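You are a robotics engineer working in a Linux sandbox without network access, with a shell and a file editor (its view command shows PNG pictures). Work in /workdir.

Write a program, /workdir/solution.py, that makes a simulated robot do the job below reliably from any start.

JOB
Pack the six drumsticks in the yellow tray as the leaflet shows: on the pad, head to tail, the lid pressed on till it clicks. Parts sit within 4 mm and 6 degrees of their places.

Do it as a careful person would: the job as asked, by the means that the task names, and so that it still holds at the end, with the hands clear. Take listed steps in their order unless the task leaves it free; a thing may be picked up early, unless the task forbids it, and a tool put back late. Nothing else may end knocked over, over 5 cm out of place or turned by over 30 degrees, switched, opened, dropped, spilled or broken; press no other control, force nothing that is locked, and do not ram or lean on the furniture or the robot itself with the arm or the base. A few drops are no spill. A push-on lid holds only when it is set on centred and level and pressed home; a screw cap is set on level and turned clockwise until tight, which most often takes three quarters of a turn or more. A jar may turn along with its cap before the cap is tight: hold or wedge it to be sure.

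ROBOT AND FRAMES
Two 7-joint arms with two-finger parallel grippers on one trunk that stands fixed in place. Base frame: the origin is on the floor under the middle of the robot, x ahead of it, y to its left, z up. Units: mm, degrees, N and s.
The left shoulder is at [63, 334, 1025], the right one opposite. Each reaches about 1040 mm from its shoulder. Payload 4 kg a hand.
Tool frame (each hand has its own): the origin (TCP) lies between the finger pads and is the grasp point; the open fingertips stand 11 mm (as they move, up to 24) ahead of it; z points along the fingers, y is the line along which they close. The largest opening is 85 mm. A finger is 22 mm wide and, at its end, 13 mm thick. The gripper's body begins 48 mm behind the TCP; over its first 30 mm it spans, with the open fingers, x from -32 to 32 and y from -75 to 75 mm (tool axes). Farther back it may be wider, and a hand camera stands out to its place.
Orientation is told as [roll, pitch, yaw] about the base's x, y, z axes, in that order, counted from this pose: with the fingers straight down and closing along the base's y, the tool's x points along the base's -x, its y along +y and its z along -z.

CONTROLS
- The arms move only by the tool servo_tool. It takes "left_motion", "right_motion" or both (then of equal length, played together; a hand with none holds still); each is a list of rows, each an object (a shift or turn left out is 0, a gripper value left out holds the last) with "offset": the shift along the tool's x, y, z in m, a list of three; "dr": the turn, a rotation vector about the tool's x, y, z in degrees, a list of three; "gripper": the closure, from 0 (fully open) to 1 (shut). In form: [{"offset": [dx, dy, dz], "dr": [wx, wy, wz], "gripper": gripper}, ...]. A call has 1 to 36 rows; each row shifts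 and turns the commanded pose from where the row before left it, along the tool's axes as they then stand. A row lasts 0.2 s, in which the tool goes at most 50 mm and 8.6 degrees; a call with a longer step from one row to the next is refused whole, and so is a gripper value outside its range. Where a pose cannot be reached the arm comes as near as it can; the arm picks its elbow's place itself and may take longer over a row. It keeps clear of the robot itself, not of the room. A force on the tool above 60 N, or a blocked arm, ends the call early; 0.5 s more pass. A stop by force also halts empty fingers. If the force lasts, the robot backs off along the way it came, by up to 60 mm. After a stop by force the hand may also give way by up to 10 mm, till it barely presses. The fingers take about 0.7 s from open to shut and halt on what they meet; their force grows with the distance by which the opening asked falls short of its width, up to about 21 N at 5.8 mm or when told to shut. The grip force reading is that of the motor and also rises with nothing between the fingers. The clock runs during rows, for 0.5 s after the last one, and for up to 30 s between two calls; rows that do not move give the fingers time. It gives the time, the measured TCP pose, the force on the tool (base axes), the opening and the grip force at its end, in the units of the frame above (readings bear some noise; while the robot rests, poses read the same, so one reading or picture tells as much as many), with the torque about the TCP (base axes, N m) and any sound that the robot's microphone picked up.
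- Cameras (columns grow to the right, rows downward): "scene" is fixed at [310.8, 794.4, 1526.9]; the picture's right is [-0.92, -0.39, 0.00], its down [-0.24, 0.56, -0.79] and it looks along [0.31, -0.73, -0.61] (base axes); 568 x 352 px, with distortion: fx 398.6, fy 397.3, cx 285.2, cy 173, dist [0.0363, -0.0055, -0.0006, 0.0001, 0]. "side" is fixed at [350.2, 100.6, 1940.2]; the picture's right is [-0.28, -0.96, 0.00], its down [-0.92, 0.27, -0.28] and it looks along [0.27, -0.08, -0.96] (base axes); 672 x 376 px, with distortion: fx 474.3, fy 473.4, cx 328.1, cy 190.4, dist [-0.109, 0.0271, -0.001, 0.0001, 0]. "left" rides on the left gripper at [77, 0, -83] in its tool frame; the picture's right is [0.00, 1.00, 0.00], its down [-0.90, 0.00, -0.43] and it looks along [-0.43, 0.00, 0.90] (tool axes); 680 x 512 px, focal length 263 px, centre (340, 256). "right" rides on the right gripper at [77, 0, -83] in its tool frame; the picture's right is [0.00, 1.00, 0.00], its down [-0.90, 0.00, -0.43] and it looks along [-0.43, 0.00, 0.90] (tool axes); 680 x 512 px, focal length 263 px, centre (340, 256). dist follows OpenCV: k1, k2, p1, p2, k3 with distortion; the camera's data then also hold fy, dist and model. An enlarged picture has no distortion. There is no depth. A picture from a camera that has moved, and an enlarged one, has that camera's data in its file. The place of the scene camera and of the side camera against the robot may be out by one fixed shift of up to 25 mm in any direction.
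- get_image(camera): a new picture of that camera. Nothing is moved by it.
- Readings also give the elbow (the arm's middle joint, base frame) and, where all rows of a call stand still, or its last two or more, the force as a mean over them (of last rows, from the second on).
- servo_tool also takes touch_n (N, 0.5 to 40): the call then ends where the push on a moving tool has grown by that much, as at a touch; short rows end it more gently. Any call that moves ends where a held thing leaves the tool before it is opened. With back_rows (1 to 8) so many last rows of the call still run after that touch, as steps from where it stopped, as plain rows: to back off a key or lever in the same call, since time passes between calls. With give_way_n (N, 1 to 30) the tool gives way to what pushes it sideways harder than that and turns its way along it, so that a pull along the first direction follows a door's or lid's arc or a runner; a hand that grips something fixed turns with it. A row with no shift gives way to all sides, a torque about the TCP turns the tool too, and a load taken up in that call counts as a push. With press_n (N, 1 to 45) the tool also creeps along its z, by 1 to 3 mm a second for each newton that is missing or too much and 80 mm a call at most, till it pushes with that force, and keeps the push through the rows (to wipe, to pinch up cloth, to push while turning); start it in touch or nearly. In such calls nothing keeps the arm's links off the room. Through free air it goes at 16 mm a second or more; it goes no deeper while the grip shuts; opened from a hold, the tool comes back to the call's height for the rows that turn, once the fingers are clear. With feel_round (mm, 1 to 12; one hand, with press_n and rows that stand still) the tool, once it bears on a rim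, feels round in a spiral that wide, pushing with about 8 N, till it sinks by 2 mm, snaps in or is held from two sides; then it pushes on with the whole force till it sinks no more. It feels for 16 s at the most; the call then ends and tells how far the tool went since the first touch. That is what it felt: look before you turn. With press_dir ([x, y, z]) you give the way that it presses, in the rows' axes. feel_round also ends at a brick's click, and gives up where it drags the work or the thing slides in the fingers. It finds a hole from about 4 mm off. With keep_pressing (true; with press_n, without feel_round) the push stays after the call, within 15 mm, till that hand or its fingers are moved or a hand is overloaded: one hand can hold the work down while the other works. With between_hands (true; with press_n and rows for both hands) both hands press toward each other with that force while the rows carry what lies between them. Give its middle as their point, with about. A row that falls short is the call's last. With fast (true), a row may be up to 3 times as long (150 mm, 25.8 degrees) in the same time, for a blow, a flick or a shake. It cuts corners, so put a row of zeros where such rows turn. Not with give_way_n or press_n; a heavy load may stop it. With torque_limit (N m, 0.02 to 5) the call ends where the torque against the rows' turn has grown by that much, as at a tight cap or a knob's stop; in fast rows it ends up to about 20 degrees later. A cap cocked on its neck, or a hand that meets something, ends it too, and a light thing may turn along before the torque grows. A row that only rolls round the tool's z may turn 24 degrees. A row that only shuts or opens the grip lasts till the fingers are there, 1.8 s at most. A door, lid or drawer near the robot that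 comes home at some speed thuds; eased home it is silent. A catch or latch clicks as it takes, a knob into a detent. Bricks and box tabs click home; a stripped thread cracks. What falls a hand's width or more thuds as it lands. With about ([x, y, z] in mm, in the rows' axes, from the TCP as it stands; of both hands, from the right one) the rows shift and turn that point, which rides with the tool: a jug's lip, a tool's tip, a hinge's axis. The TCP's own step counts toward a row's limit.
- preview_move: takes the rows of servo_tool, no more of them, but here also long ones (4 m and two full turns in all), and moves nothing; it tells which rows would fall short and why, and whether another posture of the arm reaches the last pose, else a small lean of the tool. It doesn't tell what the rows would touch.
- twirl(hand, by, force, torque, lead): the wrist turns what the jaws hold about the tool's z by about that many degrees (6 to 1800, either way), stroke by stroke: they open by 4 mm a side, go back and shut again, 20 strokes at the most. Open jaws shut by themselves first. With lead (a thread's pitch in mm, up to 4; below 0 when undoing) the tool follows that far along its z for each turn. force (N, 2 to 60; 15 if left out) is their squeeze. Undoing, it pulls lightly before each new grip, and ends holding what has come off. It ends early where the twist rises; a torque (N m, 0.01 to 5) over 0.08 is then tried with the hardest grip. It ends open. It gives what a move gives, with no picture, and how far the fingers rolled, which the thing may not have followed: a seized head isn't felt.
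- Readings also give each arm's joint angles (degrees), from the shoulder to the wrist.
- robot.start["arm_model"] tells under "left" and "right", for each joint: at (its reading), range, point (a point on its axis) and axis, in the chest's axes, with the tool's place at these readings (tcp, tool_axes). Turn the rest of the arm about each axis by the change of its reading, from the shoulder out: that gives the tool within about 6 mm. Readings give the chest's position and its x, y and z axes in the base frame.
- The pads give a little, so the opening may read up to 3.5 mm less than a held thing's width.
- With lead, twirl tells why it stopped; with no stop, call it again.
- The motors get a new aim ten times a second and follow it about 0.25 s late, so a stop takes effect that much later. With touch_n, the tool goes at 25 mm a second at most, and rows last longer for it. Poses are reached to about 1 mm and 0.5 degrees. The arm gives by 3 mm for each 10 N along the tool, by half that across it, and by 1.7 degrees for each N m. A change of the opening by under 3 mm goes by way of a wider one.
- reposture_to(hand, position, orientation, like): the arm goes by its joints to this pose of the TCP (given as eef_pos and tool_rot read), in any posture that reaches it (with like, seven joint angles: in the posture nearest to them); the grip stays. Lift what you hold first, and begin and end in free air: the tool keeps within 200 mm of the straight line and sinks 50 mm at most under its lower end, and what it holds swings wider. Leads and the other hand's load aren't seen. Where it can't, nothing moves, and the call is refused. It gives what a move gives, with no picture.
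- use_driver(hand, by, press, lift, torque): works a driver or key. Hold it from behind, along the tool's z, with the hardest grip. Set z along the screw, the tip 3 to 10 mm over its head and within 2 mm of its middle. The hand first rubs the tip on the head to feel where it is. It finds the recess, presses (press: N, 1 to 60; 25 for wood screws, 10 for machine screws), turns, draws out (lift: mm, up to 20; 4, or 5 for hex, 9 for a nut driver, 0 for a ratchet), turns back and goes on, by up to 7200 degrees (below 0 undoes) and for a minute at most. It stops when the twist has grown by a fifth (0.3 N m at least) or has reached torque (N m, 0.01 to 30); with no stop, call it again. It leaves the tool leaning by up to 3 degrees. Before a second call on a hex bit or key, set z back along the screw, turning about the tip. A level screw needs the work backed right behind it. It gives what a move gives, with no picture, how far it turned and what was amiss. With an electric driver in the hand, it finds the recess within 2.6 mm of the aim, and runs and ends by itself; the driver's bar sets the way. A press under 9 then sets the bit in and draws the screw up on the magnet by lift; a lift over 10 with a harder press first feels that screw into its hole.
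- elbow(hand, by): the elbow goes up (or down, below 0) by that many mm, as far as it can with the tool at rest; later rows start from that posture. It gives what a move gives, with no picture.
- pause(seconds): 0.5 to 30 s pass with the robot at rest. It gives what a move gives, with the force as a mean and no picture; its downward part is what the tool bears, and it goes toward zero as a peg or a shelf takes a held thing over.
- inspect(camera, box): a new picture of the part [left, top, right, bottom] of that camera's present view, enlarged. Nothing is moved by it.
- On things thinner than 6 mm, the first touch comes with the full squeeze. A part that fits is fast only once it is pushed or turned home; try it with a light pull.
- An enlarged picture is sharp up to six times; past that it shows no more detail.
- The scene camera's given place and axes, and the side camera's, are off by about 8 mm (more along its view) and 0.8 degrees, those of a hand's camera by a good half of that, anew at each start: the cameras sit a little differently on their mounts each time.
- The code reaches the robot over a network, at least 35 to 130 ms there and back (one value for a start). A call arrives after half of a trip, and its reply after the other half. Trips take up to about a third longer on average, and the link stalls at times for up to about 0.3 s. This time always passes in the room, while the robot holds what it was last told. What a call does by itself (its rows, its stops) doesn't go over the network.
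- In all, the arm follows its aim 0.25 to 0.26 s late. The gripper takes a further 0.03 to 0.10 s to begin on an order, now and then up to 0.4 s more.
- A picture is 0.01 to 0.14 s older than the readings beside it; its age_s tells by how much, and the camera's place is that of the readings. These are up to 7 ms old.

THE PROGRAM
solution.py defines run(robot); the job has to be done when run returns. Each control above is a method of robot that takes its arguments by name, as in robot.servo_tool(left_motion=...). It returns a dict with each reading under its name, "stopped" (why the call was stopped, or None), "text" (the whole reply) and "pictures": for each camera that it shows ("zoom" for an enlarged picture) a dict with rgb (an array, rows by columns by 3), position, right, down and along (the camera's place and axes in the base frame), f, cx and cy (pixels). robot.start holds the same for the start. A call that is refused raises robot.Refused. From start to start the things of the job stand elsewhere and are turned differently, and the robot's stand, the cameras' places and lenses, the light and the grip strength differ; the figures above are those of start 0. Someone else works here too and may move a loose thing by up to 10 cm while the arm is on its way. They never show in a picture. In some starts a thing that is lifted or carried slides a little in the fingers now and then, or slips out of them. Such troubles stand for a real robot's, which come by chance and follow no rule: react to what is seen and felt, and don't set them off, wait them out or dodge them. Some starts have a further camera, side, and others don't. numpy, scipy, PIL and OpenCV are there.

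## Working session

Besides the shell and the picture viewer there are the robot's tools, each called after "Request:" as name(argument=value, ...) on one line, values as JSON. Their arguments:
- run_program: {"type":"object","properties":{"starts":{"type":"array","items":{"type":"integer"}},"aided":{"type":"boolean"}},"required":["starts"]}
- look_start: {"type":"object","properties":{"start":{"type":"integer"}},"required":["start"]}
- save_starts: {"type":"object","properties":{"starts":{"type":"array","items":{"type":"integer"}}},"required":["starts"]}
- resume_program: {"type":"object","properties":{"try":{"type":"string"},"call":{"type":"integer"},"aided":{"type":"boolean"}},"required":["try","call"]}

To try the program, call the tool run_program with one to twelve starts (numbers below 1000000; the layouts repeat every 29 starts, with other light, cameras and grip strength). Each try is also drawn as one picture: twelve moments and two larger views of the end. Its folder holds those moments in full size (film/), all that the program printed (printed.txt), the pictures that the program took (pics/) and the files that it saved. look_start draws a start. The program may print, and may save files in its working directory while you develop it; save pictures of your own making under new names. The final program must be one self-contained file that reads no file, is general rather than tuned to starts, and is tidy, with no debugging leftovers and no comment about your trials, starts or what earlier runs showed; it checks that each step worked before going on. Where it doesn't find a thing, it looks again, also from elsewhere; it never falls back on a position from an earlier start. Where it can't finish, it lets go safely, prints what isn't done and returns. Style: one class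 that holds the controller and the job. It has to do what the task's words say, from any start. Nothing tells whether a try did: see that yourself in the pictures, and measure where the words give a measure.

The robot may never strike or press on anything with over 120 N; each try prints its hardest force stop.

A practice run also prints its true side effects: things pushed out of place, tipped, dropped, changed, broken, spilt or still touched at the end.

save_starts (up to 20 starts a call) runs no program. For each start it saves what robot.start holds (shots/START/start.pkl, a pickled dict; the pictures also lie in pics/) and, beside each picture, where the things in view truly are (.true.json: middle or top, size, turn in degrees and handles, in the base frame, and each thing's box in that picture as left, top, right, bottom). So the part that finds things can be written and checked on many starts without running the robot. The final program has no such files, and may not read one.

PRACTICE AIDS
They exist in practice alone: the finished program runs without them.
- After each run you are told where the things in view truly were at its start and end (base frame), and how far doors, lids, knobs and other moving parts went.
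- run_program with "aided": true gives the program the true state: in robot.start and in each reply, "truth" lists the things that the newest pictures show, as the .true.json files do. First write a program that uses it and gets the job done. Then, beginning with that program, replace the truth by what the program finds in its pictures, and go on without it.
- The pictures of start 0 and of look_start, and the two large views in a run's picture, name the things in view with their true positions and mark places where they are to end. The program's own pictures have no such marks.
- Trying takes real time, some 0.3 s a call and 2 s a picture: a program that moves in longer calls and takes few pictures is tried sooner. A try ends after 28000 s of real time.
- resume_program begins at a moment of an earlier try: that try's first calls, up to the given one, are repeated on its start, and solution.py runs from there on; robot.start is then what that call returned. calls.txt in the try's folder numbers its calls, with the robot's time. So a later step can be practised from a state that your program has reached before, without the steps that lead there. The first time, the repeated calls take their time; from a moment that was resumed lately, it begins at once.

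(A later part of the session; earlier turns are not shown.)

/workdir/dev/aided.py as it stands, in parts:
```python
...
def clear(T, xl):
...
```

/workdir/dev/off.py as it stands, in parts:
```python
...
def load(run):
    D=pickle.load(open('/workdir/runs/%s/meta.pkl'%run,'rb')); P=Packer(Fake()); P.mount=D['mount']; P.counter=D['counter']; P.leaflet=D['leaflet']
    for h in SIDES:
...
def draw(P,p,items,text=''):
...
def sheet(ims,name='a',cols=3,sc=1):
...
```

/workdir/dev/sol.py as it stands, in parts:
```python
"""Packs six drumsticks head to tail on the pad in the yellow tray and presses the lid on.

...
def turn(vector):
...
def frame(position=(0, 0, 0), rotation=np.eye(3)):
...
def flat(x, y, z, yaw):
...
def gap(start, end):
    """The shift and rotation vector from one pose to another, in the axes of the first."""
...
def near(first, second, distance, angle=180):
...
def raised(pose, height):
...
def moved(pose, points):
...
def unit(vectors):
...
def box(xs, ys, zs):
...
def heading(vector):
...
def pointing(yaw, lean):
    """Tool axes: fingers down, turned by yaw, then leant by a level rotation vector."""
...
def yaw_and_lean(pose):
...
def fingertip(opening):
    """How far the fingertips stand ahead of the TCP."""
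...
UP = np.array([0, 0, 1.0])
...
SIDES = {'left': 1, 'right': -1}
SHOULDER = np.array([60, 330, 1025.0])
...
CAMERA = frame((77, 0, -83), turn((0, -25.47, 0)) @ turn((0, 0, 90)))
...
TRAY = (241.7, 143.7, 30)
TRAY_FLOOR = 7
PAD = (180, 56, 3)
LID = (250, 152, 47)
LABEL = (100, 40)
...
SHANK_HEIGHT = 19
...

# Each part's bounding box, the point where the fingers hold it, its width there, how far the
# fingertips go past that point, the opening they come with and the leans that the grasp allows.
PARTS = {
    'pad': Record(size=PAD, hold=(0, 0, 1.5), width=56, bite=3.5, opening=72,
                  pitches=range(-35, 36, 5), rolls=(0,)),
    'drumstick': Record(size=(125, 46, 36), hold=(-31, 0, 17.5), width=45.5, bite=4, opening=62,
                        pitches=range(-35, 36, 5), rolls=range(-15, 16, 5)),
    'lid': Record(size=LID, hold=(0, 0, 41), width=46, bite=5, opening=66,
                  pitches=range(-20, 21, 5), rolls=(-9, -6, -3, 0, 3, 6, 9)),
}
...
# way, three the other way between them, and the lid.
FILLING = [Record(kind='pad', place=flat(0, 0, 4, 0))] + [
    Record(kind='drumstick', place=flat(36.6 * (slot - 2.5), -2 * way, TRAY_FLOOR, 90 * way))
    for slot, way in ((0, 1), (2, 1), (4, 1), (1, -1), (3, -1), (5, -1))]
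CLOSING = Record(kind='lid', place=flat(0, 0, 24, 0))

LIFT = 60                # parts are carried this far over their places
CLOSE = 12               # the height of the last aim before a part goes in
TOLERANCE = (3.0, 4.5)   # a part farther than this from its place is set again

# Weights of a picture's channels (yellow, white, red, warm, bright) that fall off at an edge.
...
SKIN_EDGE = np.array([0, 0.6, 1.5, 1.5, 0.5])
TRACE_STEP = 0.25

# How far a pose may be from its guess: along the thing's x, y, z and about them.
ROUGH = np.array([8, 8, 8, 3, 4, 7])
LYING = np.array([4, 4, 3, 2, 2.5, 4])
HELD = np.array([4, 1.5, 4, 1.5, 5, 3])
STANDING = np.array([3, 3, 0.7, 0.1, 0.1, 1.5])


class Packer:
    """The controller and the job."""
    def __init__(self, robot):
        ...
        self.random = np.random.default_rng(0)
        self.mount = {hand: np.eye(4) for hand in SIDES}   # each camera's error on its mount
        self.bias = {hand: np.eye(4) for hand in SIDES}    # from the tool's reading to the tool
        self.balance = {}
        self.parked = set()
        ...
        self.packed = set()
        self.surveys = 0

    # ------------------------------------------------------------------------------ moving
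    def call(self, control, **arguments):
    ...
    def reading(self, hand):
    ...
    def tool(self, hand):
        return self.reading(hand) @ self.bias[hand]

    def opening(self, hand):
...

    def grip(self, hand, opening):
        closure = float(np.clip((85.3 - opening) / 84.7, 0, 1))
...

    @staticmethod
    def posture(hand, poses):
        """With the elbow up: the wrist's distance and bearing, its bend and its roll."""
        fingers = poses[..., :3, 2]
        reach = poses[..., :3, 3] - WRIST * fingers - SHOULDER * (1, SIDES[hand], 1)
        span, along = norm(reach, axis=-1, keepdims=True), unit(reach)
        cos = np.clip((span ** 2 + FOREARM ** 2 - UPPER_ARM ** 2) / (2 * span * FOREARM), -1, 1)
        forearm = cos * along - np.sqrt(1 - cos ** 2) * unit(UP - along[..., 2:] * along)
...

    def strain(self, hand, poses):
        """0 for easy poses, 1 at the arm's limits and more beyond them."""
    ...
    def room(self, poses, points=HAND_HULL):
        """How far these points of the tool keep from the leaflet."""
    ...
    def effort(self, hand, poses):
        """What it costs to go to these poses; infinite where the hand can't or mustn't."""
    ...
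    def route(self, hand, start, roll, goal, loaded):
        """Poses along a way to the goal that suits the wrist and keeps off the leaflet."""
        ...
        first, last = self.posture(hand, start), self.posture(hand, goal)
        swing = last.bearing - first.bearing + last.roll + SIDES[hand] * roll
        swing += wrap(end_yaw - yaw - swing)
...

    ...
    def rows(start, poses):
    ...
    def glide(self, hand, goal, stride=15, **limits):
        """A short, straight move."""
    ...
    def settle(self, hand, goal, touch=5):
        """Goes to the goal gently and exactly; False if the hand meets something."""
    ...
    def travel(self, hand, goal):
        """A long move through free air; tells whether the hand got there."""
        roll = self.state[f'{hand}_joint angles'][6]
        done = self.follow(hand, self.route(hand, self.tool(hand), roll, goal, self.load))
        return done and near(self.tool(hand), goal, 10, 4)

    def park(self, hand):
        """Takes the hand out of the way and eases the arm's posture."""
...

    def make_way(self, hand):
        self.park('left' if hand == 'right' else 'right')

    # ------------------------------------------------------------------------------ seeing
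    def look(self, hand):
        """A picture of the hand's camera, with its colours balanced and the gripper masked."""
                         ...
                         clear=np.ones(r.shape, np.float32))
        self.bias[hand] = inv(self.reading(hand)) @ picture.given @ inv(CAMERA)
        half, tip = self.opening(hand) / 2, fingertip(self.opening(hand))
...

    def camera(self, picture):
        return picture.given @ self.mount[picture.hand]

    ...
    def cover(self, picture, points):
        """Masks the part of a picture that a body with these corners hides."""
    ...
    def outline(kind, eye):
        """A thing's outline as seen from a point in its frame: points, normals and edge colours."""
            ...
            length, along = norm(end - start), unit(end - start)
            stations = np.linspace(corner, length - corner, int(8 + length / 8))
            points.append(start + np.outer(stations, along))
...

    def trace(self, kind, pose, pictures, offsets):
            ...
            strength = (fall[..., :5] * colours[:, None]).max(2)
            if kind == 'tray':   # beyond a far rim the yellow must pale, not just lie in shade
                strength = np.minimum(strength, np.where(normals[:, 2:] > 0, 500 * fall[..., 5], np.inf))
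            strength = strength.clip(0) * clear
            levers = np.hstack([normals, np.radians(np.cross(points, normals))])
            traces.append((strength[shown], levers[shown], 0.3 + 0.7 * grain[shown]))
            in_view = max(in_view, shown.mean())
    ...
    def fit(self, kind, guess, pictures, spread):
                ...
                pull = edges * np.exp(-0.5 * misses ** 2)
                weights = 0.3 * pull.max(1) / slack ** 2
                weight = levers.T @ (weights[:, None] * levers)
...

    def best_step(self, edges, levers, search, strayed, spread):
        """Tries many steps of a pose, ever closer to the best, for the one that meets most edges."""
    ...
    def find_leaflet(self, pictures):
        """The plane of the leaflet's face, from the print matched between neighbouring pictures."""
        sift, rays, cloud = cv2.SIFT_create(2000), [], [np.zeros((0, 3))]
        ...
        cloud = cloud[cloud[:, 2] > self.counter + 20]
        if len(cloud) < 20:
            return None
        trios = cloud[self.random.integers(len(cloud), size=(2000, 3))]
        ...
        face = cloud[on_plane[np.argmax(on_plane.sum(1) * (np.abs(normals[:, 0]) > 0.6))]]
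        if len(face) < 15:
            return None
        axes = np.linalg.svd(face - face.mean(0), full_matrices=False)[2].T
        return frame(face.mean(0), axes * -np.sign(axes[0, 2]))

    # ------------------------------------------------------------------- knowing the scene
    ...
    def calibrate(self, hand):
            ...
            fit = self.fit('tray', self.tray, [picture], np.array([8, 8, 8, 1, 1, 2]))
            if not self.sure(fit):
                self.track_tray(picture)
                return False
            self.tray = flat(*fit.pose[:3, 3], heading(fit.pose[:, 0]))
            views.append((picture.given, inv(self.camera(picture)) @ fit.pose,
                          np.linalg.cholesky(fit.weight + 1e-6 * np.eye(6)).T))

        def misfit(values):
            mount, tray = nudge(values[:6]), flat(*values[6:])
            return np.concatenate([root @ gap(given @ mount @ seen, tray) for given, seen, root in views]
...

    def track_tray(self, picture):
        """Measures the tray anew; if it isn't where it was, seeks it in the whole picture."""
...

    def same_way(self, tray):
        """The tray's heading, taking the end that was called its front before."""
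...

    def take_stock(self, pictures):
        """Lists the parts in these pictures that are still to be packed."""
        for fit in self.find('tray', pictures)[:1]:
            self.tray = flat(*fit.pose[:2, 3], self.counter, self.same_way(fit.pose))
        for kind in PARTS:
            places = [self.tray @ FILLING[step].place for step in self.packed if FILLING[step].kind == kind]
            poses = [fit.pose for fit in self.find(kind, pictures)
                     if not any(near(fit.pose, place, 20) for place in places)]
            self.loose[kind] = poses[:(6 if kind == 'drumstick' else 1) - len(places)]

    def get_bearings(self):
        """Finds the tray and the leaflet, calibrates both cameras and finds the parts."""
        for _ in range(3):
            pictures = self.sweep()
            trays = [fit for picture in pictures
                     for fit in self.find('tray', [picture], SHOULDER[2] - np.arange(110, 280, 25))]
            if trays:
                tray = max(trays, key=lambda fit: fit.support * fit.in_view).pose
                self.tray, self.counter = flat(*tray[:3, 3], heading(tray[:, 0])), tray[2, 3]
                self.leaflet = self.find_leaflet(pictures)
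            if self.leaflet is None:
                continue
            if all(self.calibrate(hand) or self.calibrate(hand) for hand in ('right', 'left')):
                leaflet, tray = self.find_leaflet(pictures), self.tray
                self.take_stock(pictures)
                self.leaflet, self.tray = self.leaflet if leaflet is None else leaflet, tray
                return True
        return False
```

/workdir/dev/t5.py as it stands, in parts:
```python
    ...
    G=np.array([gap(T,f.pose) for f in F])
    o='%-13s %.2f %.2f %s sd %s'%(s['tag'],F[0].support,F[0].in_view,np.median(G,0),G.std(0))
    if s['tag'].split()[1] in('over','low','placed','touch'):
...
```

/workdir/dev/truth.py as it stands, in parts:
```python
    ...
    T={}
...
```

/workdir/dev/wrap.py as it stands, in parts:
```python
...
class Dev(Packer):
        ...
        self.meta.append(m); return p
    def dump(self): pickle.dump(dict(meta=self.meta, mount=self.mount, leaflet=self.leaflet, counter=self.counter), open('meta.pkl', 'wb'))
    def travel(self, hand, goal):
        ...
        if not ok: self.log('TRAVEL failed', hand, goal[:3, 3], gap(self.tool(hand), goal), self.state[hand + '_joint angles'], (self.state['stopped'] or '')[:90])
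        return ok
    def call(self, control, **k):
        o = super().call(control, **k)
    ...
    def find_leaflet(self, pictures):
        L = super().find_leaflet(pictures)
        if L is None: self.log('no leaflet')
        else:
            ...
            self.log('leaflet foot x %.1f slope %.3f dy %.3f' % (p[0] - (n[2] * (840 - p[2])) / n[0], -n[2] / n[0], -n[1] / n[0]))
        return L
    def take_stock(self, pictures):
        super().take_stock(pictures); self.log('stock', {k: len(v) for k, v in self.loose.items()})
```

View /workdir/view/a.png

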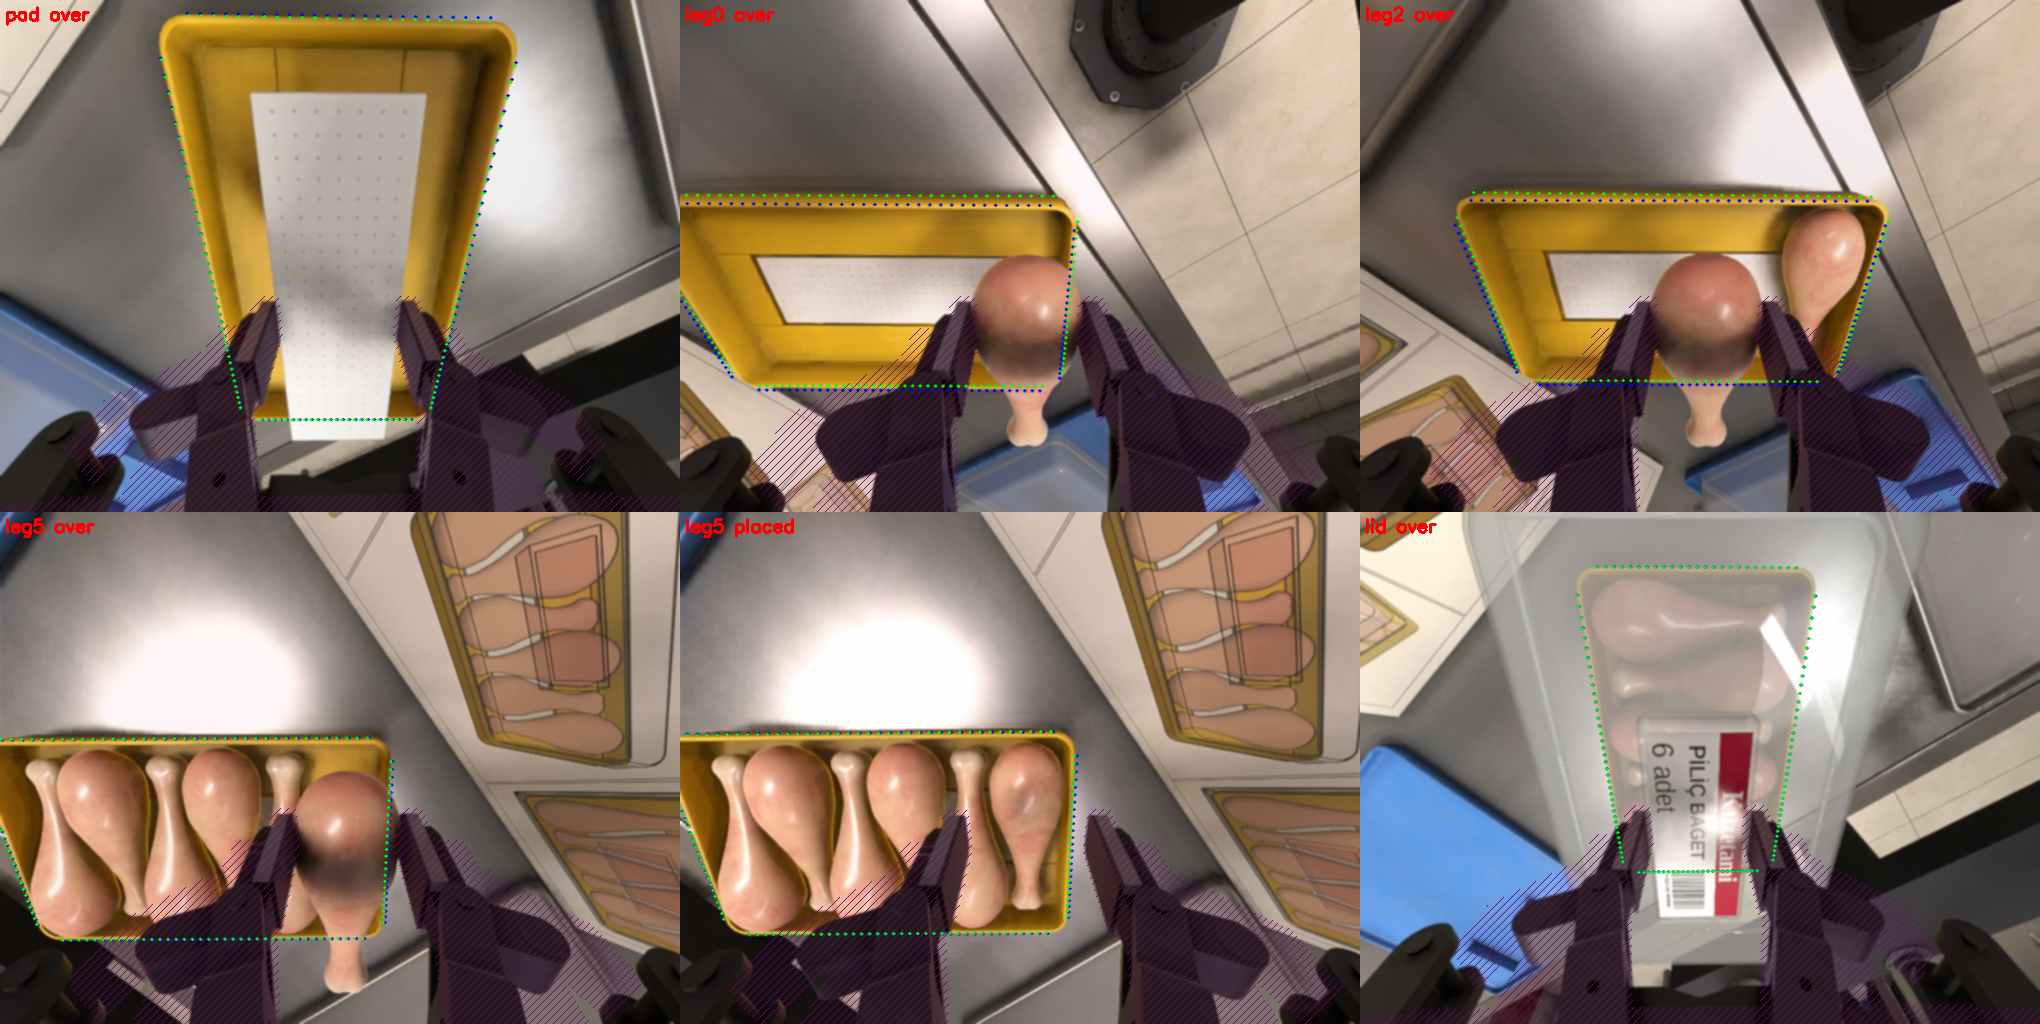

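```bash
cd /workdir/dev; python3 - <<'E'
s=open('sol.py').read()
def rep(a,b,n=1):
    global s
    assert s.count(a)>=1,a
    s=s.replace(a,b)
rep('''            if kind == 'tray':   # beyond a far rim the yellow must pale, not just lie in shade
                strength = np.minimum(strength, np.where(normals[:, 2:] > 0, 500 * fall[..., 5], np.inf))
''','''            slack = 0.3 + 0.7 * grain
            if kind == 'tray':
                # Shade inside the tray dims its yellow without paling it. Where the camera sees
                # a wall from outside, the outline may lie anywhere between its top and its foot.
                strength = np.minimum(strength, 500 * fall[..., 5])
                slack += 18 * np.maximum(-normals[:, 2], 0)
''')
rep("0.3 + 0.7 * grain[shown]","slack[shown]")
rep('''            stations = np.linspace(corner''','''            if kind == 'tray' and (eye - start) @ np.cross(along, UP) > 0:
                start[2] = top / 2
            stations = np.linspace(corner''')
rep("weights = 0.3 * pull.max(1) / slack ** 2","weights = OUTLINE_TRUST[kind] * pull.max(1) / slack ** 2")
rep("TRACE_STEP = 0.25\n","TRACE_STEP = 0.25\nOUTLINE_TRUST = {'tray': 0.5, 'pad': 3, 'drumstick': 0.3, 'lid': 5}\n")
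rep("LID = (250, 152, 47)","LID = (250, 152, 47.5)")
rep("hold=(0, 0, 41)","hold=(0, 0, 42)")
rep("rolls=(-9, -6, -3, 0, 3, 6, 9)","rolls=range(-6, 7, 2)")
rep('''ROUGH = np.array([8, 8, 8, 3, 4, 7])
LYING = np.array([4, 4, 3, 2, 2.5, 4])
HELD = np.array([4, 1.5, 4, 1.5, 5, 3])
STANDING = np.array([3, 3, 0.7, 0.1, 0.1, 1.5])
''','''ROUGH = np.array([8, 8, 8, 3, 4, 7])
LYING = np.array([5, 5, 3, 1.5, 2, 4])
HELD = np.array([4, 3, 4, 2, 5, 3])
STANDING = np.array([3, 3, 1, 0.1, 0.1, 1.5])
''')
rep('''        self.bias = {hand: np.eye(4) for hand in SIDES}    # from the tool's reading to the tool
''','''        self.shift = {hand: np.zeros(3) for hand in SIDES}   # makes both cameras agree
        self.bias = {hand: np.zeros(3) for hand in SIDES}    # from the reading to the camera's tool
''')
rep("for hand in SIDES}   # each camera's","for hand in SIDES}     # each camera's")
rep("return self.reading(hand) @ self.bias[hand]","return frame(self.shift[hand] + self.bias[hand]) @ self.reading(hand)")
rep("self.bias[hand] = inv(self.reading(hand)) @ picture.given @ inv(CAMERA)","self.bias[hand] = (picture.given @ inv(CAMERA) - self.reading(hand))[:3, 3]")
rep("return picture.given @ self.mount[picture.hand]","return frame(self.shift[picture.hand]) @ picture.given @ self.mount[picture.hand]")
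rep("last.roll + SIDES[hand] * roll","last.roll - roll")
rep('''        roll = self.state[f'{hand}_joint angles'][6]
        done = self.follow(hand, self.route(hand, self.tool(hand), roll, goal, self.load))
''','''        done = self.follow(hand, self.route(hand, self.tool(hand), self.roll(hand), goal, self.load))
''')
rep('''    def grip(self, hand, opening):''','''    def roll(self, hand):
        return -SIDES[hand] * self.state[f'{hand}_joint angles'][6]

    def grip(self, hand, opening):''')
rep('''    def best_step(self''','''    def refit(self, kind, guess, pictures, spread):
        """Fits a thing that is most likely still at the guess; a far pose must fit clearly better."""
        best = self.fit(kind, guess, pictures, spread / 4)
        for scale in (1, 2.5):
            if best.support < 0.9:
                fit = self.fit(kind, guess, pictures, spread * scale)
                best = fit if fit.support > best.support + 0.05 else best
        return best

    def best_step(self''')
rep('''            if not self.sure(fit):
                self.track_tray(picture)
                return False
''','''            if not self.sure(fit, 0.8):
                fit = max([fit] + self.find('tray', [picture], COUNTER_HEIGHTS), key=lambda fit: fit.support)
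            if not self.sure(fit, 0.8):
                continue
            if not near(fit.pose, self.tray, 30, 6):
                views.clear()
''')
rep('''            self.tray = flat(*fit.pose[:3, 3], heading(fit.pose[:, 0]))
            views.append((picture.given, inv(self.camera(picture)) @ fit.pose,
                          np.linalg.cholesky(fit.weight + 1e-6 * np.eye(6)).T))
''','''            self.tray = flat(*fit.pose[:3, 3], heading(fit.pose[:, 0]))
            views.append((picture.given, inv(self.camera(picture)) @ fit.pose,
                          np.linalg.cholesky(fit.weight + 1e-6 * np.eye(6)).T))
        if len(views) < 5:
            return False
''')
rep("SHOULDER[2] - np.arange(110, 280, 25)","COUNTER_HEIGHTS")
rep("LIFT = 60 ","COUNTER_HEIGHTS = np.arange(750, 930, 25)   # the heights at which the tray is sought at first\nLIFT = 60 ")
rep("TOLERANCE = (3.0, 4.5)   # a part farther than this from its place is set again\n","")
rep('''# Each part's bounding box, the point where the fingers hold it, its width there, how far the
# fingertips go past that point, the opening they come with and the leans that the grasp allows.''','''# Each part's bounding box, the point where the fingers hold it, its width there, how far the
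# fingertips go past that point, the opening they come with, the leans that the grasp allows, and
# the distance and angle from its place beyond which the part is set again.''')
rep("pitches=range(-35, 36, 5), rolls=(0,))","pitches=range(-35, 36, 5), rolls=(0,), tolerance=(2.9, 2.2))")
rep("rolls=range(-15, 16, 5))","rolls=range(-15, 16, 5), tolerance=(2.9, 4.5))")
rep("rolls=range(-6, 7, 2))","rolls=range(-6, 7, 2), tolerance=(3.9, 3))")
rep("        self.surveys = 0\n","        self.begun = 0\n        self.surveys = 0\n")
old=s[s.index("    def track_tray(self"):s.index("    def same_way(")]
rep(old,'''    def track_tray(self, picture, seek=True):
        """Measures the tray anew; if it isn't where it was, seeks it in the whole picture."""
        fit = self.refit('tray', self.tray, [picture], STANDING)
        if seek and not self.sure(fit, 0.65):
            fit = max([fit] + self.find('tray', [picture]), key=lambda fit: fit.support)
        if fit.support > 0.5:
            self.tray = flat(*fit.pose[:2, 3], self.counter, self.same_way(fit.pose))
        return fit.support > 0.5

''')
old=s[s.index("    def take_stock("):]
rep(old,'''    def take_stock(self, pictures):
        """Lists the parts in these pictures that are still to be packed."""
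        for kind in PARTS:
            places = [self.tray @ STEPS[index].place for index in self.packed if STEPS[index].kind == kind]
            poses = [fit.pose for fit in self.find(kind, pictures)
                     if not any(near(fit.pose, place, 20) for place in places)]
            self.loose[kind] = poses[:len(self.open_steps(kind))]

    def survey(self):
        """Looks over the whole counter for the tray and the loose parts."""
        pictures = self.sweep()
        for fit in self.find('tray', pictures)[:1]:
            if not near(fit.pose, self.tray, 5):
                self.tray = flat(*fit.pose[:2, 3], self.counter, self.same_way(fit.pose))
        self.take_stock(pictures)

    def get_bearings(self):
        """Finds the tray and the leaflet, calibrates both cameras and finds the parts."""
        for _ in range(3):
            pictures = self.sweep()
            trays = [fit for picture in pictures for fit in self.find('tray', [picture], COUNTER_HEIGHTS)]
            if not trays:
                continue
            tray = max(trays, key=lambda fit: fit.support * fit.in_view).pose
            self.tray, self.counter = flat(*tray[:3, 3], heading(tray[:, 0])), tray[2, 3]
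            if not self.find_leaflet(pictures):
                continue
            seen = {}
            for hand in ('right', 'left'):
                if self.calibrate(hand) or self.calibrate(hand):
                    seen[hand] = self.tray[:3, 3]
            if len(seen) == 2:
                apart = seen['left'] - seen['right']
                self.shift['right'] = apart if norm(apart) < 4 else apart * UP
                self.find_leaflet(pictures)
                self.take_stock(pictures)
                return True
        return False

    def refind(self, kind, pose, picture):
        """Measures a loose part anew and puts the list right; None if it is gone."""
        others = [other for other in self.loose[kind] if other is not pose]
        fits = [self.refit(kind, self.level(pose), [picture], LYING)]
        if not self.sure(fits[0], 0.7):
            fits += [self.refit(kind, pose, [picture], ROUGH)] + self.find(kind, [picture])
        known = others + [self.tray @ STEPS[index].place for index in self.packed if STEPS[index].kind == kind]
        fits = [fit for fit in fits if self.sure(fit) and not any(near(fit.pose, other, 20) for other in known)]
        found = [max(fits, key=lambda fit: fit.support).pose] if fits else []
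        self.loose[kind] = others + found
        return found[0] if found else None

    @staticmethod
    def level(pose):
        return flat(*pose[:3, 3], heading(pose[:, 0]))

    def review(self, hand):
        """Looks into the tray and notes which of the parts put there sit in their places."""
        indices = [index for index in range(min(self.begun, len(STEPS) - 1)) if index or self.begun == 1]
        pictures = []
        for _ in range(2):
            poses = self.vantages(hand)
            if not len(poses):
                hand = self.other(hand)
                continue
            self.make_way(hand)
            eyes = (inv(self.tray) @ poses @ CAMERA)[:, :3, 3]
            swing = np.abs(self.posture(hand, poses).roll - self.roll(hand) - 60 * len(pictures))
            self.travel(hand, poses[np.argmin(norm(eyes - 170 * UP, axis=1) + swing / 2)])
            picture, before = self.look(hand), self.tray
            if not self.track_tray(picture):
                self.survey()
                continue
            pictures = pictures + [picture] if near(before, self.tray, 2) else [picture]
            fits = {index: self.refit(STEPS[index].kind, self.tray @ STEPS[index].place, pictures, LYING)
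                    for index in indices}
            if all(self.in_place(index, fit) for index, fit in fits.items()):
                break
        for index, fit in fits.items() if pictures else ():
            kind = STEPS[index].kind
            self.packed.discard(index)
            if self.sure(fit, 0.5):
                self.loose[kind] = [pose for pose in self.loose[kind] if not near(pose, fit.pose, 20)]
                if self.in_place(index, fit):
                    self.packed.add(index)
                elif not any(near(fit.pose, self.tray @ STEPS[other].place, 10) for other in self.packed if other):
                    self.loose[kind].append(fit.pose)

    def in_place(self, index, fit):
        step = STEPS[index]
        return self.sure(fit, 0.5) and near(self.tray @ step.place, fit.pose, *PARTS[step.kind].tolerance)

    # ---------------------------------------------------------------------------- planning

    def open_steps(self, kind):
        return [index for index, step in enumerate(STEPS) if step.kind == kind and index not in self.packed]

    @staticmethod
    def grasps(kind):
        """The tool's poses in a part's frame that hold it, and what each costs."""
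        part = PARTS[kind]
        flip, pitch, roll = box((0, 180), part.pitches, part.rolls).T
        axes = pointing(flip, np.c_[roll, pitch])
        uphill = np.clip(20 * axes[:, 2, :1], -6, 6) * axes[..., 0]
        positions = part.hold + uphill - (fingertip(part.width) - part.bite) * axes[..., 2]
        return frame(positions, axes), np.abs(pitch) + 3 * np.abs(roll) + 4 * (flip > 0) * (kind == 'drumstick')

    def options(self, pose, step):
        """The ways in which one hand can carry a part from this pose to the step's place."""
        grasps, costs = self.grasps(step.kind)
        jobs = []
        for hand, way in product(SIDES, (0,) if step.kind == 'drumstick' else (0, 180)):
            place = step.place @ flat(0, 0, 0, way)
            stops = [raised(end, height) @ grasps for end in (pose, self.tray @ place) for height in (0, LIFT)]
            totals = costs + self.effort(hand, np.array(stops)).max(0) + 4 * (hand in self.parked)
            jobs += [Record(kind=step.kind, hand=hand, pose=pose, grasp=grasps[best], place=place, cost=totals[best])
                     for best in np.argsort(totals)[:4] if np.isfinite(totals[best])]
        return jobs

    def choose(self, index):
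        """The easiest job for a step that also leaves reachable parts for the steps after it."""
        step = STEPS[index]
        poses, later = self.loose[step.kind], [i for i in self.open_steps(step.kind) if i != index]
        table = np.array([[min([job.cost for job in self.options(pose, STEPS[i])], default=300) for i in later]
                          for pose in poses]).reshape(len(poses), len(later))
        jobs = []
        for row, pose in enumerate(poses):
            rest = np.delete(table, row, axis=0)
            extra = rest[linear_sum_assignment(rest)].sum()
            inside = (inv(self.tray) @ pose)[:3, 3]
            if np.all(np.abs(inside[:2]) < np.divide(TRAY[:2], 2) + 20):   # it is in the way
                extra += norm(inside[:2] - step.place[:2, 3]) - 50 * max(inside[2] - TRAY_FLOOR - 4, 0) - 1000
            jobs += [(job.cost + extra, job) for job in self.options(pose, step)]
        jobs = [job for _, job in sorted(jobs, key=lambda pair: pair[0])]
        for _ in range(2):
            for job in jobs[:6]:
                if self.rehearse(job):
                    return job
            for hand in SIDES:
                self.park(hand)
        return next((job for job in jobs[6:30] if self.rehearse(job)), None)

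    def rehearse(self, job):
        """Asks the arm whether it can follow the whole job from its present posture."""
        hand = job.hand
        self.make_way(hand)
        start, take, give = self.tool(hand), job.pose @ job.grasp, self.tray @ job.place @ job.grasp
        over = raised(take, LIFT)
        fetch = self.route(hand, start, self.roll(hand), over, None)
        carry = self.route(hand, over, self.posture(hand, over).roll, raised(give, LIFT),
                           Record(kind=job.kind, held=inv(job.grasp)))
        poses = [*fetch[::-5][::-1], take, over, *carry[::-4][::-1], give]
        try:
            reply = self.robot.preview_move(**{f'{hand}_motion': self.rows(start, poses)})
        except self.robot.Refused:
            return False
        return 'fall short' not in reply['text']

    def headroom(self, tool, width):
        """How much higher the tool must be for its fingertips to clear what is in the tray."""
        edges = np.outer((1, -1), (width / 2, width / 2 + 9)).ravel()
        x, y, z = moved(inv(self.tray) @ tool, box((-11, 11), edges, (fingertip(width),))).T
        tops = np.full(len(x), TRAY_FLOOR + 0.7)
        for index in self.packed - {0}:
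            tops[np.abs(x - STEPS[index].place[0, 3]) < 16] = TRAY_FLOOR + SHANK_HEIGHT + 1
        inward = np.minimum(TRAY[0] / 2 - np.abs(x), TRAY[1] / 2 - np.abs(y))
        tops[inward < 8] = TRAY[2] + 1.5
        return max([0, *(tops - z)[inward > -6]])

    def aim(self, job):
        """The tool's pose for letting go: the part level in its place, or as level as the arm
        allows, and no higher than the fingers need."""
        size = PARTS[job.kind].size
        tilts = box(np.arange(-6, 7, 1.5), np.arange(-15, 16, 1.5), (0,))
        lifts = np.abs(np.radians(tilts[:, :2])) @ (size[1] / 2, size[0] / 2) + 0.5
        tools = self.tray @ job.place @ frame(np.outer(lifts, UP), turn(tilts)) @ inv(self.load.held)
        excess = np.maximum(self.strain(job.hand, raised(tools, CLOSE)) - 1.1, 0) * 30
        tool = tools[np.argmin(lifts + 10 * (excess + np.maximum(4 - self.room(tools), 0)))]
        return raised(tool, self.headroom(tool, self.opening(job.hand)))

    def over(self, hand, tool):
        """The pose LIFT over a tool pose, leant outwards a little if the arm is too short for it."""
        outwards = np.cross(unit((tool[:3, 3] - SHOULDER * (1, SIDES[hand], 1)) * (1, 1, 0)), UP)
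        poses = frame(tool[:3, 3] + LIFT * UP, turn(np.outer(np.arange(9), outwards)) @ tool[:3, :3])
        return poses[np.argmin(np.maximum(self.posture(hand, poses).span, 728))]

    # ---------------------------------------------------------------------------- handling

    def pick(self, job):
        """Takes the part and lifts it. False if it wasn't there or didn't come along."""
        hand, part = job.hand, PARTS[job.kind]
        self.grip(hand, part.opening)
        if not self.travel(hand, self.over(hand, job.pose @ job.grasp)):
            self.park(hand)
            return False
        pose = self.refind(job.kind, job.pose, self.look(hand))
        if pose is None or not near(pose, job.pose, 12, 10):
            return False
        grasp = pose @ job.grasp
        grasp = raised(grasp, self.headroom(grasp, part.width))
        if self.glide(hand, raised(grasp, 30), touch_n=5):
            self.settle(hand, grasp)
        pose = self.refind(job.kind, pose, self.look(hand))
        if pose is not None:
            grasp = pose @ job.grasp
            if near(self.tool(hand), raised(grasp, self.headroom(grasp, part.width)), 4, 7):
                self.grip(hand, 0)
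                if abs(self.opening(hand) - part.width) < 0.3 * part.width:
                    self.loose[job.kind] = [other for other in self.loose[job.kind] if other is not pose]
                    self.load = Record(kind=job.kind, held=inv(self.tool(hand)) @ pose, origin=pose)
                else:
                    self.grip(hand, part.opening)
        self.glide(hand, self.over(hand, self.tool(hand)))
        return self.holding(hand)

    def holding(self, hand):
        if self.opening(hand) < 8:
            self.load = None
        return self.load is not None

    def check_load(self, hand, seek):
        """Measures, in one picture, how the part sits in the fingers and where the tray is."""
        if not self.holding(hand):
            return False
        kind, picture = self.load.kind, self.look(hand)
        fit = self.refit(kind, self.tool(hand) @ self.load.held, [picture], HELD)
        if not self.sure(fit, 0.5):
            return False
        self.load.held = inv(self.tool(hand)) @ fit.pose
        self.cover(picture, moved(fit.pose, self.outline(kind, (inv(fit.pose) @ self.camera(picture))[:3, 3])[0]))
        return self.track_tray(picture, seek)

    def lower(self, job):
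        """Brings the part down to where it is let go, aiming anew on the way."""
        hand = job.hand
        if not self.glide(hand, raised(self.aim(job), 40), touch_n=5):
            return False
        for height in (CLOSE,) if job.kind == 'lid' else (CLOSE, 0):
            for _ in range(3):
                free = self.settle(hand, raised(self.aim(job), height), touch=3)
                if not self.check_load(hand, seek=False):
                    return False
                goal = raised(self.aim(job), height)
                if not near(self.tool(hand), goal, 5, 6) or height and not free:
                    return False
                if not free or near(self.tool(hand), goal, 1.2, 1.5):
                    break
        return True

    def press(self, job):
        """Sets the lid on the tray and presses it till it clicks."""
        hand, seat = job.hand, self.aim(job)
        self.glide(hand, raised(seat, -5), stride=2, touch_n=4)
        if not self.holding(hand) or not near(self.tool(hand), seat, 4):
            return False
        still = {f'{hand}_motion': [{}] * 8, 'press_dir': (-self.tool(hand)[2, :3]).tolist()}
        self.clicked = False
        for force in (22, 30, 38):
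            if not self.clicked:
                self.call('servo_tool', press_n=force, **still)
        self.call('servo_tool', press_n=1, **still)
        return self.clicked

    def let_go(self, hand):
        self.grip(hand, self.opening(hand) + (6 if self.load.kind == 'drumstick' else 9))
        self.load = None
        self.glide(hand, self.over(hand, self.tool(hand)))

    def place(self, job):
        """Puts the held part in its place. False if it slipped out or doesn't go in."""
        hand = job.hand
        for _ in range(4):
            if not self.holding(hand):
                break
            self.travel(hand, self.over(hand, self.aim(job)))
            if self.check_load(hand, seek=True) and near(self.tool(hand), raised(self.aim(job), LIFT), 15, 15):
                if self.lower(job) and (job.kind != 'lid' or self.press(job)):
                    self.let_go(hand)
                    return True
                self.glide(hand, self.over(hand, self.tool(hand)))
        return False

    def put_back(self, hand):
        """Sets what the hand still holds down where it came from."""
        if not self.holding(hand):
            return
        kind, origin = self.load.kind, self.load.origin
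        tool = origin @ inv(self.load.held)
        self.travel(hand, self.over(hand, tool))
        if self.holding(hand):
            self.glide(hand, raised(tool, -5), stride=3, touch_n=3)
            self.let_go(hand)
            self.loose[kind].append(origin)

    # ----------------------------------------------------------------------------- the job

    def pack(self):
        """Works through the leaflet's steps; returns what stood in the way, or None."""
        if not self.get_bearings():
            return 'the tray or the leaflet could not be measured'
        searches = 0
        for _ in range(30):
            index = min(set(range(len(STEPS))) - self.packed)
            kind = STEPS[index].kind
            job = self.choose(index) if len(self.loose[kind]) >= len(self.open_steps(kind)) else None
            if job is None:
                if searches == 3:
                    return f'a {kind} is missing or out of reach'
                searches += 1
                self.survey()
                self.review(self.other(next(iter(self.parked))))
                continue
            searches = 0
            self.packed.discard(index)
            if self.pick(job):
                self.begun = max(self.begun, index + 1)
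                if self.place(job) and kind == 'lid':
                    self.packed.add(index)
                    return None
                self.put_back(job.hand)
            if kind != 'lid':
                self.review(job.hand)
        return 'too many tries failed'

    def run(self):
        try:
            trouble = self.pack()
        except self.robot.Refused as refusal:
            trouble = f'a move was refused ({refusal})'
        for hand in sorted(SIDES, key=self.opening):
            self.park(hand)
        if trouble:
            left = [STEPS[index].kind for index in range(len(STEPS)) if index not in self.packed]
            print(f'Not finished: {trouble}. Still to do: {", ".join(left)}.')
        else:
            print('Six drumsticks are packed on the pad and the lid has clicked.')


def run(robot):
    Packer(robot).run()
''')
rep('''FILLING = [Record(kind='pad', place=flat(0, 0, 4, 0))] + [
    Record(kind='drumstick', place=flat(36.6 * (slot - 2.5), -2 * way, TRAY_FLOOR, 90 * way))
    for slot, way in ((0, 1), (2, 1), (4, 1), (1, -1), (3, -1), (5, -1))]
CLOSING = Record(kind='lid', place=flat(0, 0, 24, 0))
''','''STEPS = [Record(kind='pad', place=flat(0, 0, 4, 0)),
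         *(Record(kind='drumstick', place=flat(36.6 * (slot - 2.5), -2 * way, TRAY_FLOOR, 90 * way))
           for slot, way in ((0, 1), (2, 1), (4, 1), (1, -1), (3, -1), (5, -1))),
         Record(kind='lid', place=flat(0, 0, 24, 0))]
''')
rep('''    def make_way(self, hand):
        self.park('left' if hand == 'right' else 'right')
''','''    @staticmethod
    def other(hand):
        return 'left' if hand == 'right' else 'right'

    def make_way(self, hand):
        self.park(self.other(hand))
''')
rep('''        if len(cloud) < 20:
            return None''','''        if len(cloud) < 20:
            return False''')
rep('''        if len(face) < 15:
            return None''','''        if len(face) < 15:
            return False''')
rep("        return frame(face.mean(0), axes * -np.sign(axes[0, 2]))\n","        self.leaflet = frame(face.mean(0), axes * -np.sign(axes[0, 2]))\n        return True\n")
rep('"""The plane of the leaflet\'s face, from the print matched between neighbouring pictures."""','"""Finds the plane of the leaflet\'s face by matching its print between pictures."""')
open('sol.py','w').write(s)
w=open('wrap.py').read()
w=w.replace('''        L = super().find_leaflet(pictures)
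        if L is None: self.log('no leaflet')''','''        ok = super().find_leaflet(pictures); L = self.leaflet
        if not ok: self.log('no leaflet')''').replace("        return L\n","        return ok\n")
w=w.replace("dict(meta=self.meta, mount=self.mount,","dict(meta=self.meta, shift=self.shift, mount=self.mount,")
w+='''    def true(self, kind, pose):
        c = [tpose(t) for t in (self.robot.last.get('truth') or []) if t['name'] == NAMES[kind]]
        if kind != 'drumstick': c += [T @ flat(0, 0, 0, 180) for T in c]
        return min(c, key=lambda T: norm(gap(T, pose))) if c else None
    def terr(self, kind, pose):
        T = self.true(kind, pose); return '' if T is None else 'true-err %s' % gap(T, pose)
    def choose(self, index):
        j = super().choose(index)
        if j is None: self.log('== step', index, 'NO JOB')
        else:
            y, l = yaw_and_lean(j.grasp); self.log('== step', index, j.kind, j.hand, 'at', j.pose[:3, 3].round(), 'flip %d lean %s cost %.0f' % (round(y), l.round(), j.cost))
        return j
    def rehearse(self, job):
        ok = super().rehearse(job)
        if not ok: self.log('  rehearsal failed', job.hand, '%.0f' % job.cost)
        return ok
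    def refit(self, kind, guess, pictures, spread):
        f = super().refit(kind, guess, pictures, spread); c = __import__('sys')._getframe(1).f_code.co_name
        if c != 'review': self.log('    #%d %s %s sup %.2f view %.2f moved %s %s' % (pictures[-1].n, c, kind, f.support, f.in_view, gap(guess, f.pose), self.terr(kind, f.pose)))
        else: self.seen.append('(%.2f %s)' % (f.support, gap(guess, f.pose)[[0, 1, 2, 4, 5]]))
        return f
    def review(self, hand):
        self.seen = []; super().review(hand); self.log('  review', sorted(self.packed), *self.seen)
        T = self.true('tray', self.tray)
        if T is not None: self.log('  truly', *[gap(T @ s.place, self.true(s.kind, T @ s.place))[[0, 1, 2, 5]] for s in STEPS[:self.begun] if self.true(s.kind, T @ s.place) is not None])
    def pick(self, job):
        ok = super().pick(job); self.log('  pick', ok, 'w', self.opening(job.hand), self.state[job.hand + '_grip_force']); return ok
    def let_go(self, hand):
        self.log('  let go', gap(self.tray, self.tool(hand) @ self.load.held)[:3], 'J', self.state[hand + '_joint angles']); super().let_go(hand)
    def place(self, job):
        ok = super().place(job)
        if not ok: self.log('  PLACE failed')
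        return ok
    def lower(self, job):
        ok = super().lower(job)
        if not ok: self.log('  LOWER failed')
        return ok
    def survey(self): self.log('SURVEY'); super().survey()
    def follow(self, hand, poses, **k):
        ok = super().follow(hand, poses, **k)
        if not ok: self.log('  STOP', self.state['stopped'][:75], self.tool(hand)[:3, 3] - poses[-1][:3, 3], self.state[hand + '_ft_force'])
        return ok
def run(robot):
    import io, contextlib, traceback
    d = Dev(robot); buf = io.StringIO()
    try:
        with contextlib.redirect_stdout(buf): d.run()
    except Exception: buf.write(traceback.format_exc())
    d.dump(); open('log.txt', 'w').write(buf.getvalue())
    L = buf.getvalue().split('\\n')
    print('\\n'.join([l[:150] for l in L if any(k in l for k in ('STOP', 'failed', 'SURVEY', 'False', 'HEARD', 'NO JOB'))][:14] + L[-2:-1]), 'real %.0f' % (time.time() - d.t0))
'''
open('wrap.py','w').write(w)
E
sed -i "s/P.mount=D\['mount'\];/P.mount=D['mount']; P.shift=D.get('shift',P.shift);/" off.py
cat > t8.py <<'E'
from off import *
from truth import layout
import sys
for run in sys.argv[1:]:
    P,M=load(run); L=layout(int(run.split('start')[1])); pics=[picture(P,m) for m in M[:6]]
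    P.tray=tpose(L['tray']); t0=time.time(); lf=P.leaflet; P.leaflet=None
    tr=[f for p in pics for f in P.find('tray',[p],COUNTER_HEIGHTS)]; P.leaflet=lf
    print(run,'tray',[(round(f.support,2),round(f.in_view,2),(f.pose-P.tray)[:3,3].round().tolist()) for f in sorted(tr,key=lambda f:-f.support*f.in_view)][:4],round(time.time()-t0,1))
    for kind,key in (('tray','tray'),('pad','pad'),('lid','lid'),('drumstick','legs')):
        Ts=[tpose(t) for t in (L[key] if key=='legs' else [L[key]])]
        if key!='legs': Ts+=[Ts[0]@flat(0,0,0,180)]
        t0=time.time(); F=P.find(kind,pics)
        for f in F: print('  ',kind,'%.2f %.2f'%(f.support,f.in_view),min((gap(T,f.pose) for T in Ts),key=norm),round(time.time()-t0,1))
    if run==sys.argv[1]: sheet([draw(P,p,[(k,f.pose) for k in ('tray','pad','lid','drumstick') for f in P.find(k,pics)]) for p in pics])
E
python3 t8.py 011_start0 011_start2 011_start9 011_start23
```

```text
011_start0 tray [(np.float64(0.98), np.float64(1.0), [-1.0, -3.0, -5.0]), (np.float64(0.97), np.float64(1.0), [-2.0, -1.0, -1.0]), (np.float64(0.97), np.float64(1.0), [0.0, 1.0, 1.0]), (np.float64(0.98), np.float64(0.95), [-1.0, -0.0, -1.0])] 23.7
   tray 0.94 1.00 [ 0.6 -0.4 -1.9  0.8  0.2 -0.3] 6.3
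   pad 0.95 1.00 [ 0.4  0.4 -0.1 -1.6 -1.1  0.2] 3.0
   pad 0.63 1.00 [-45.1   0.2  -2.7  -1.1  -9.8   0.8] 3.0
   lid 0.92 1.00 [-1.8  1.1 -0.4  2.1  1.2  0.5] 5.4
   lid 0.62 1.00 [  1.6 -40.1   4.5 -14.9  -0.7   0.3] 5.4
   drumstick 0.94 1.00 [-0.3  0.9 -0.1  1.9 -0.2 -0.3] 11.0
   drumstick 0.93 1.00 [-0.1  0.5 -0.3  1.9  0.1 -0.6] 11.0
   drumstick 0.91 1.00 [ 1.3 -0.3  0.3 -1.8 -1.1 -0.2] 11.0
   drumstick 0.91 1.00 [-0.7  0.1 -0.5  1.2 -0.2 -0.4] 11.0
   drumstick 0.90 1.00 [-0.6  0.6 -0.3  1.1 -0.3 -0.3] 11.0
   drumstick 0.90 1.00 [ 0.  -0.5 -0.1 -0.9 -2.  -0.6] 11.0
   drumstick 0.64 1.00 [-69.5 -10.    1.1  -3.1  -3.5  -3.8] 11.0
   drumstick 0.63 1.00 [-41.1  37.4  -3.5  -3.7   1.6  92.7] 11.0
   drumstick 0.62 1.00 [-64.9 -85.4  -0.4  -3.5  -1.3   4.1] 11.0
   drumstick 0.60 1.00 [75.6 83.6  1.3 -0.3 -2.1 -5.2] 11.0
011_start2 tray [(np.float64(0.98), np.float64(1.0), [-2.0, 2.0, 3.0]), (np.float64(0.98), np.float64(1.0), [-1.0, 1.0, 2.0]), (np.float64(0.98), np.float64(1.0), [-0.0, -0.0, 0.0]), (np.float64(0.98), np.float64(1.0), [-3.0, 0.0, 2.0])] 16.8
   tray 0.95 1.00 [ 0.9  1.4  0.7 -0.6  0.6 -0.4] 5.0
   pad 0.96 1.00 [ 0.5 -0.3 -0.5 -1.1 -0.4 -0.1] 2.9
   pad 0.67 0.81 [ 86.8 268.7 -20.4   3.1   1.3  -0.1] 2.9
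   pad 0.62 1.00 [-44.7  -1.2  -5.7  -2.1  -7.    1.1] 2.9
   lid 0.94 1.00 [-0.8  0.9  0.1  0.7  0.5  0.2] 4.5
   drumstick 0.94 1.00 [-1.2  3.2  2.3  3.6  0.6 -1.8] 10.7
   drumstick 0.94 1.00 [-0.2  1.9  1.9  2.2 -0.4 -0.7] 10.7
   drumstick 0.93 1.00 [ 0.7 -1.   1.2 -1.1 -1.3 -0.2] 10.7
   drumstick 0.92 1.00 [-0.8  1.4  1.3  2.6  0.2 -0.8] 10.7
   drumstick 0.92 1.00 [-0.5  1.2  1.   1.7 -0.2 -0.5] 10.7
   drumstick 0.90 1.00 [ 0.5 -1.3  2.  -2.4 -1.9 -0.4] 10.7
   drumstick 0.65 1.00 [-64.6 -86.4   1.8  -3.6  -1.3   4.3] 10.7
   drumstick 0.59 1.00 [ 72.   79.9   2.6   2.6  -0.2 -14.2] 10.7
011_start9 tray [(np.float64(0.98), np.float64(1.0), [-1.0, 4.0, 1.0]), (np.float64(0.98), np.float64(1.0), [-1.0, 3.0, -6.0]), (np.float64(0.98), np.float64(1.0), [-0.0, 2.0, 1.0]), (np.float64(0.98), np.float64(0.99), [-1.0, 1.0, 1.0])] 16.5
   tray 0.93 1.00 [-0.4  0.2 -1.8 -0.6  0.1 -0.2] 4.7
   pad 0.95 1.00 [ 1.  -0.  -1.7 -1.  -0.8  0.1] 2.9
   pad 0.67 0.77 [-805.2  226.5   -1.8   -5.9    2.7    0.9] 2.9
   lid 0.92 1.00 [-1.6  2.1 -1.5  2.5  0.4 -0. ] 4.8
   lid 0.64 1.00 [  1.3 -40.1   3.3 -14.2   0.   -0.1] 4.8
   drumstick 0.94 1.00 [-1.2  0.4 -0.8  2.2  0.2 -0.7] 9.3
   drumstick 0.93 1.00 [-0.8  0.8 -0.6  1.8 -0.2 -0.5] 9.4
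   drumstick 0.92 1.00 [-0.7  1.5 -0.3  1.4 -1.8 -0.1] 9.4
   drumstick 0.92 1.00 [-0.9  0.6 -0.6  0.8 -0.5 -0.2] 9.4
   drumstick 0.91 1.00 [ 0.7 -0.2 -0.7 -0.7 -1.8 -0.5] 9.4
   drumstick 0.90 1.00 [-2.3  5.  11.7  9.8  2.8  0.6] 9.4
   drumstick 0.59 1.00 [74.  83.5  0.5 -0.6 -2.1 -5. ] 9.4
011_start23 tray [(np.float64(0.97), np.float64(1.0), [-2.0, -2.0, -0.0]), (np.float64(0.97), np.float64(1.0), [0.0, 1.0, 1.0]), (np.float64(0.98), np.float64(0.9), [0.0, -0.0, 1.0]), (np.float64(0.98), np.float64(0.9), [0.0, 0.0, -0.0])] 15.7
   tray 0.92 1.00 [ 0.1 -0.5 -0.1  1.1  0.5 -0.1] 3.9
   pad 0.97 1.00 [-0.1 -1.  -0.7 -1.4 -1.  -0.2] 2.6
   lid 0.96 1.00 [-0.6  2.6 -0.1  2.1  0.3 -0.1] 4.5
   lid 0.64 1.00 [  0.2 -39.2   3.6 -11.9   0.3  -0.3] 4.5
   drumstick 0.94 1.00 [ 0.3 -0.1  0.9  2.   0.1 -0.5] 10.7
   drumstick 0.93 1.00 [ 0.2 -0.4  1.   0.6 -0.3 -0.4] 10.7
   drumstick 0.93 1.00 [ 0.6  0.5  0.7 -1.3 -0.2 -0.2] 10.7
   drumstick 0.92 1.00 [ 0.1 -0.4  0.   1.3 -0.2 -0.4] 10.7
   drumstick 0.92 1.00 [ 1.  -0.9  0.3 -3.9 -0.1  0.7] 10.7
   drumstick 0.92 1.00 [-0.2  0.9  1.   0.4 -1.3 -0.3] 10.7
   drumstick 0.64 1.00 [-66.2 -84.4   0.4  -2.7  -1.1   4.2] 10.7
   drumstick 0.61 1.00 [ 74.7  77.7  -0.    0.5   2.1 -14.1] 10.7
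   drumstick 0.61 1.00 [-19.6 -34.8   0.5   0.9   1.2 -62.1] 10.7
   drumstick 0.60 1.00 [-70.8  -8.1   2.2  -2.2  -3.6  -2. ] 10.7
```

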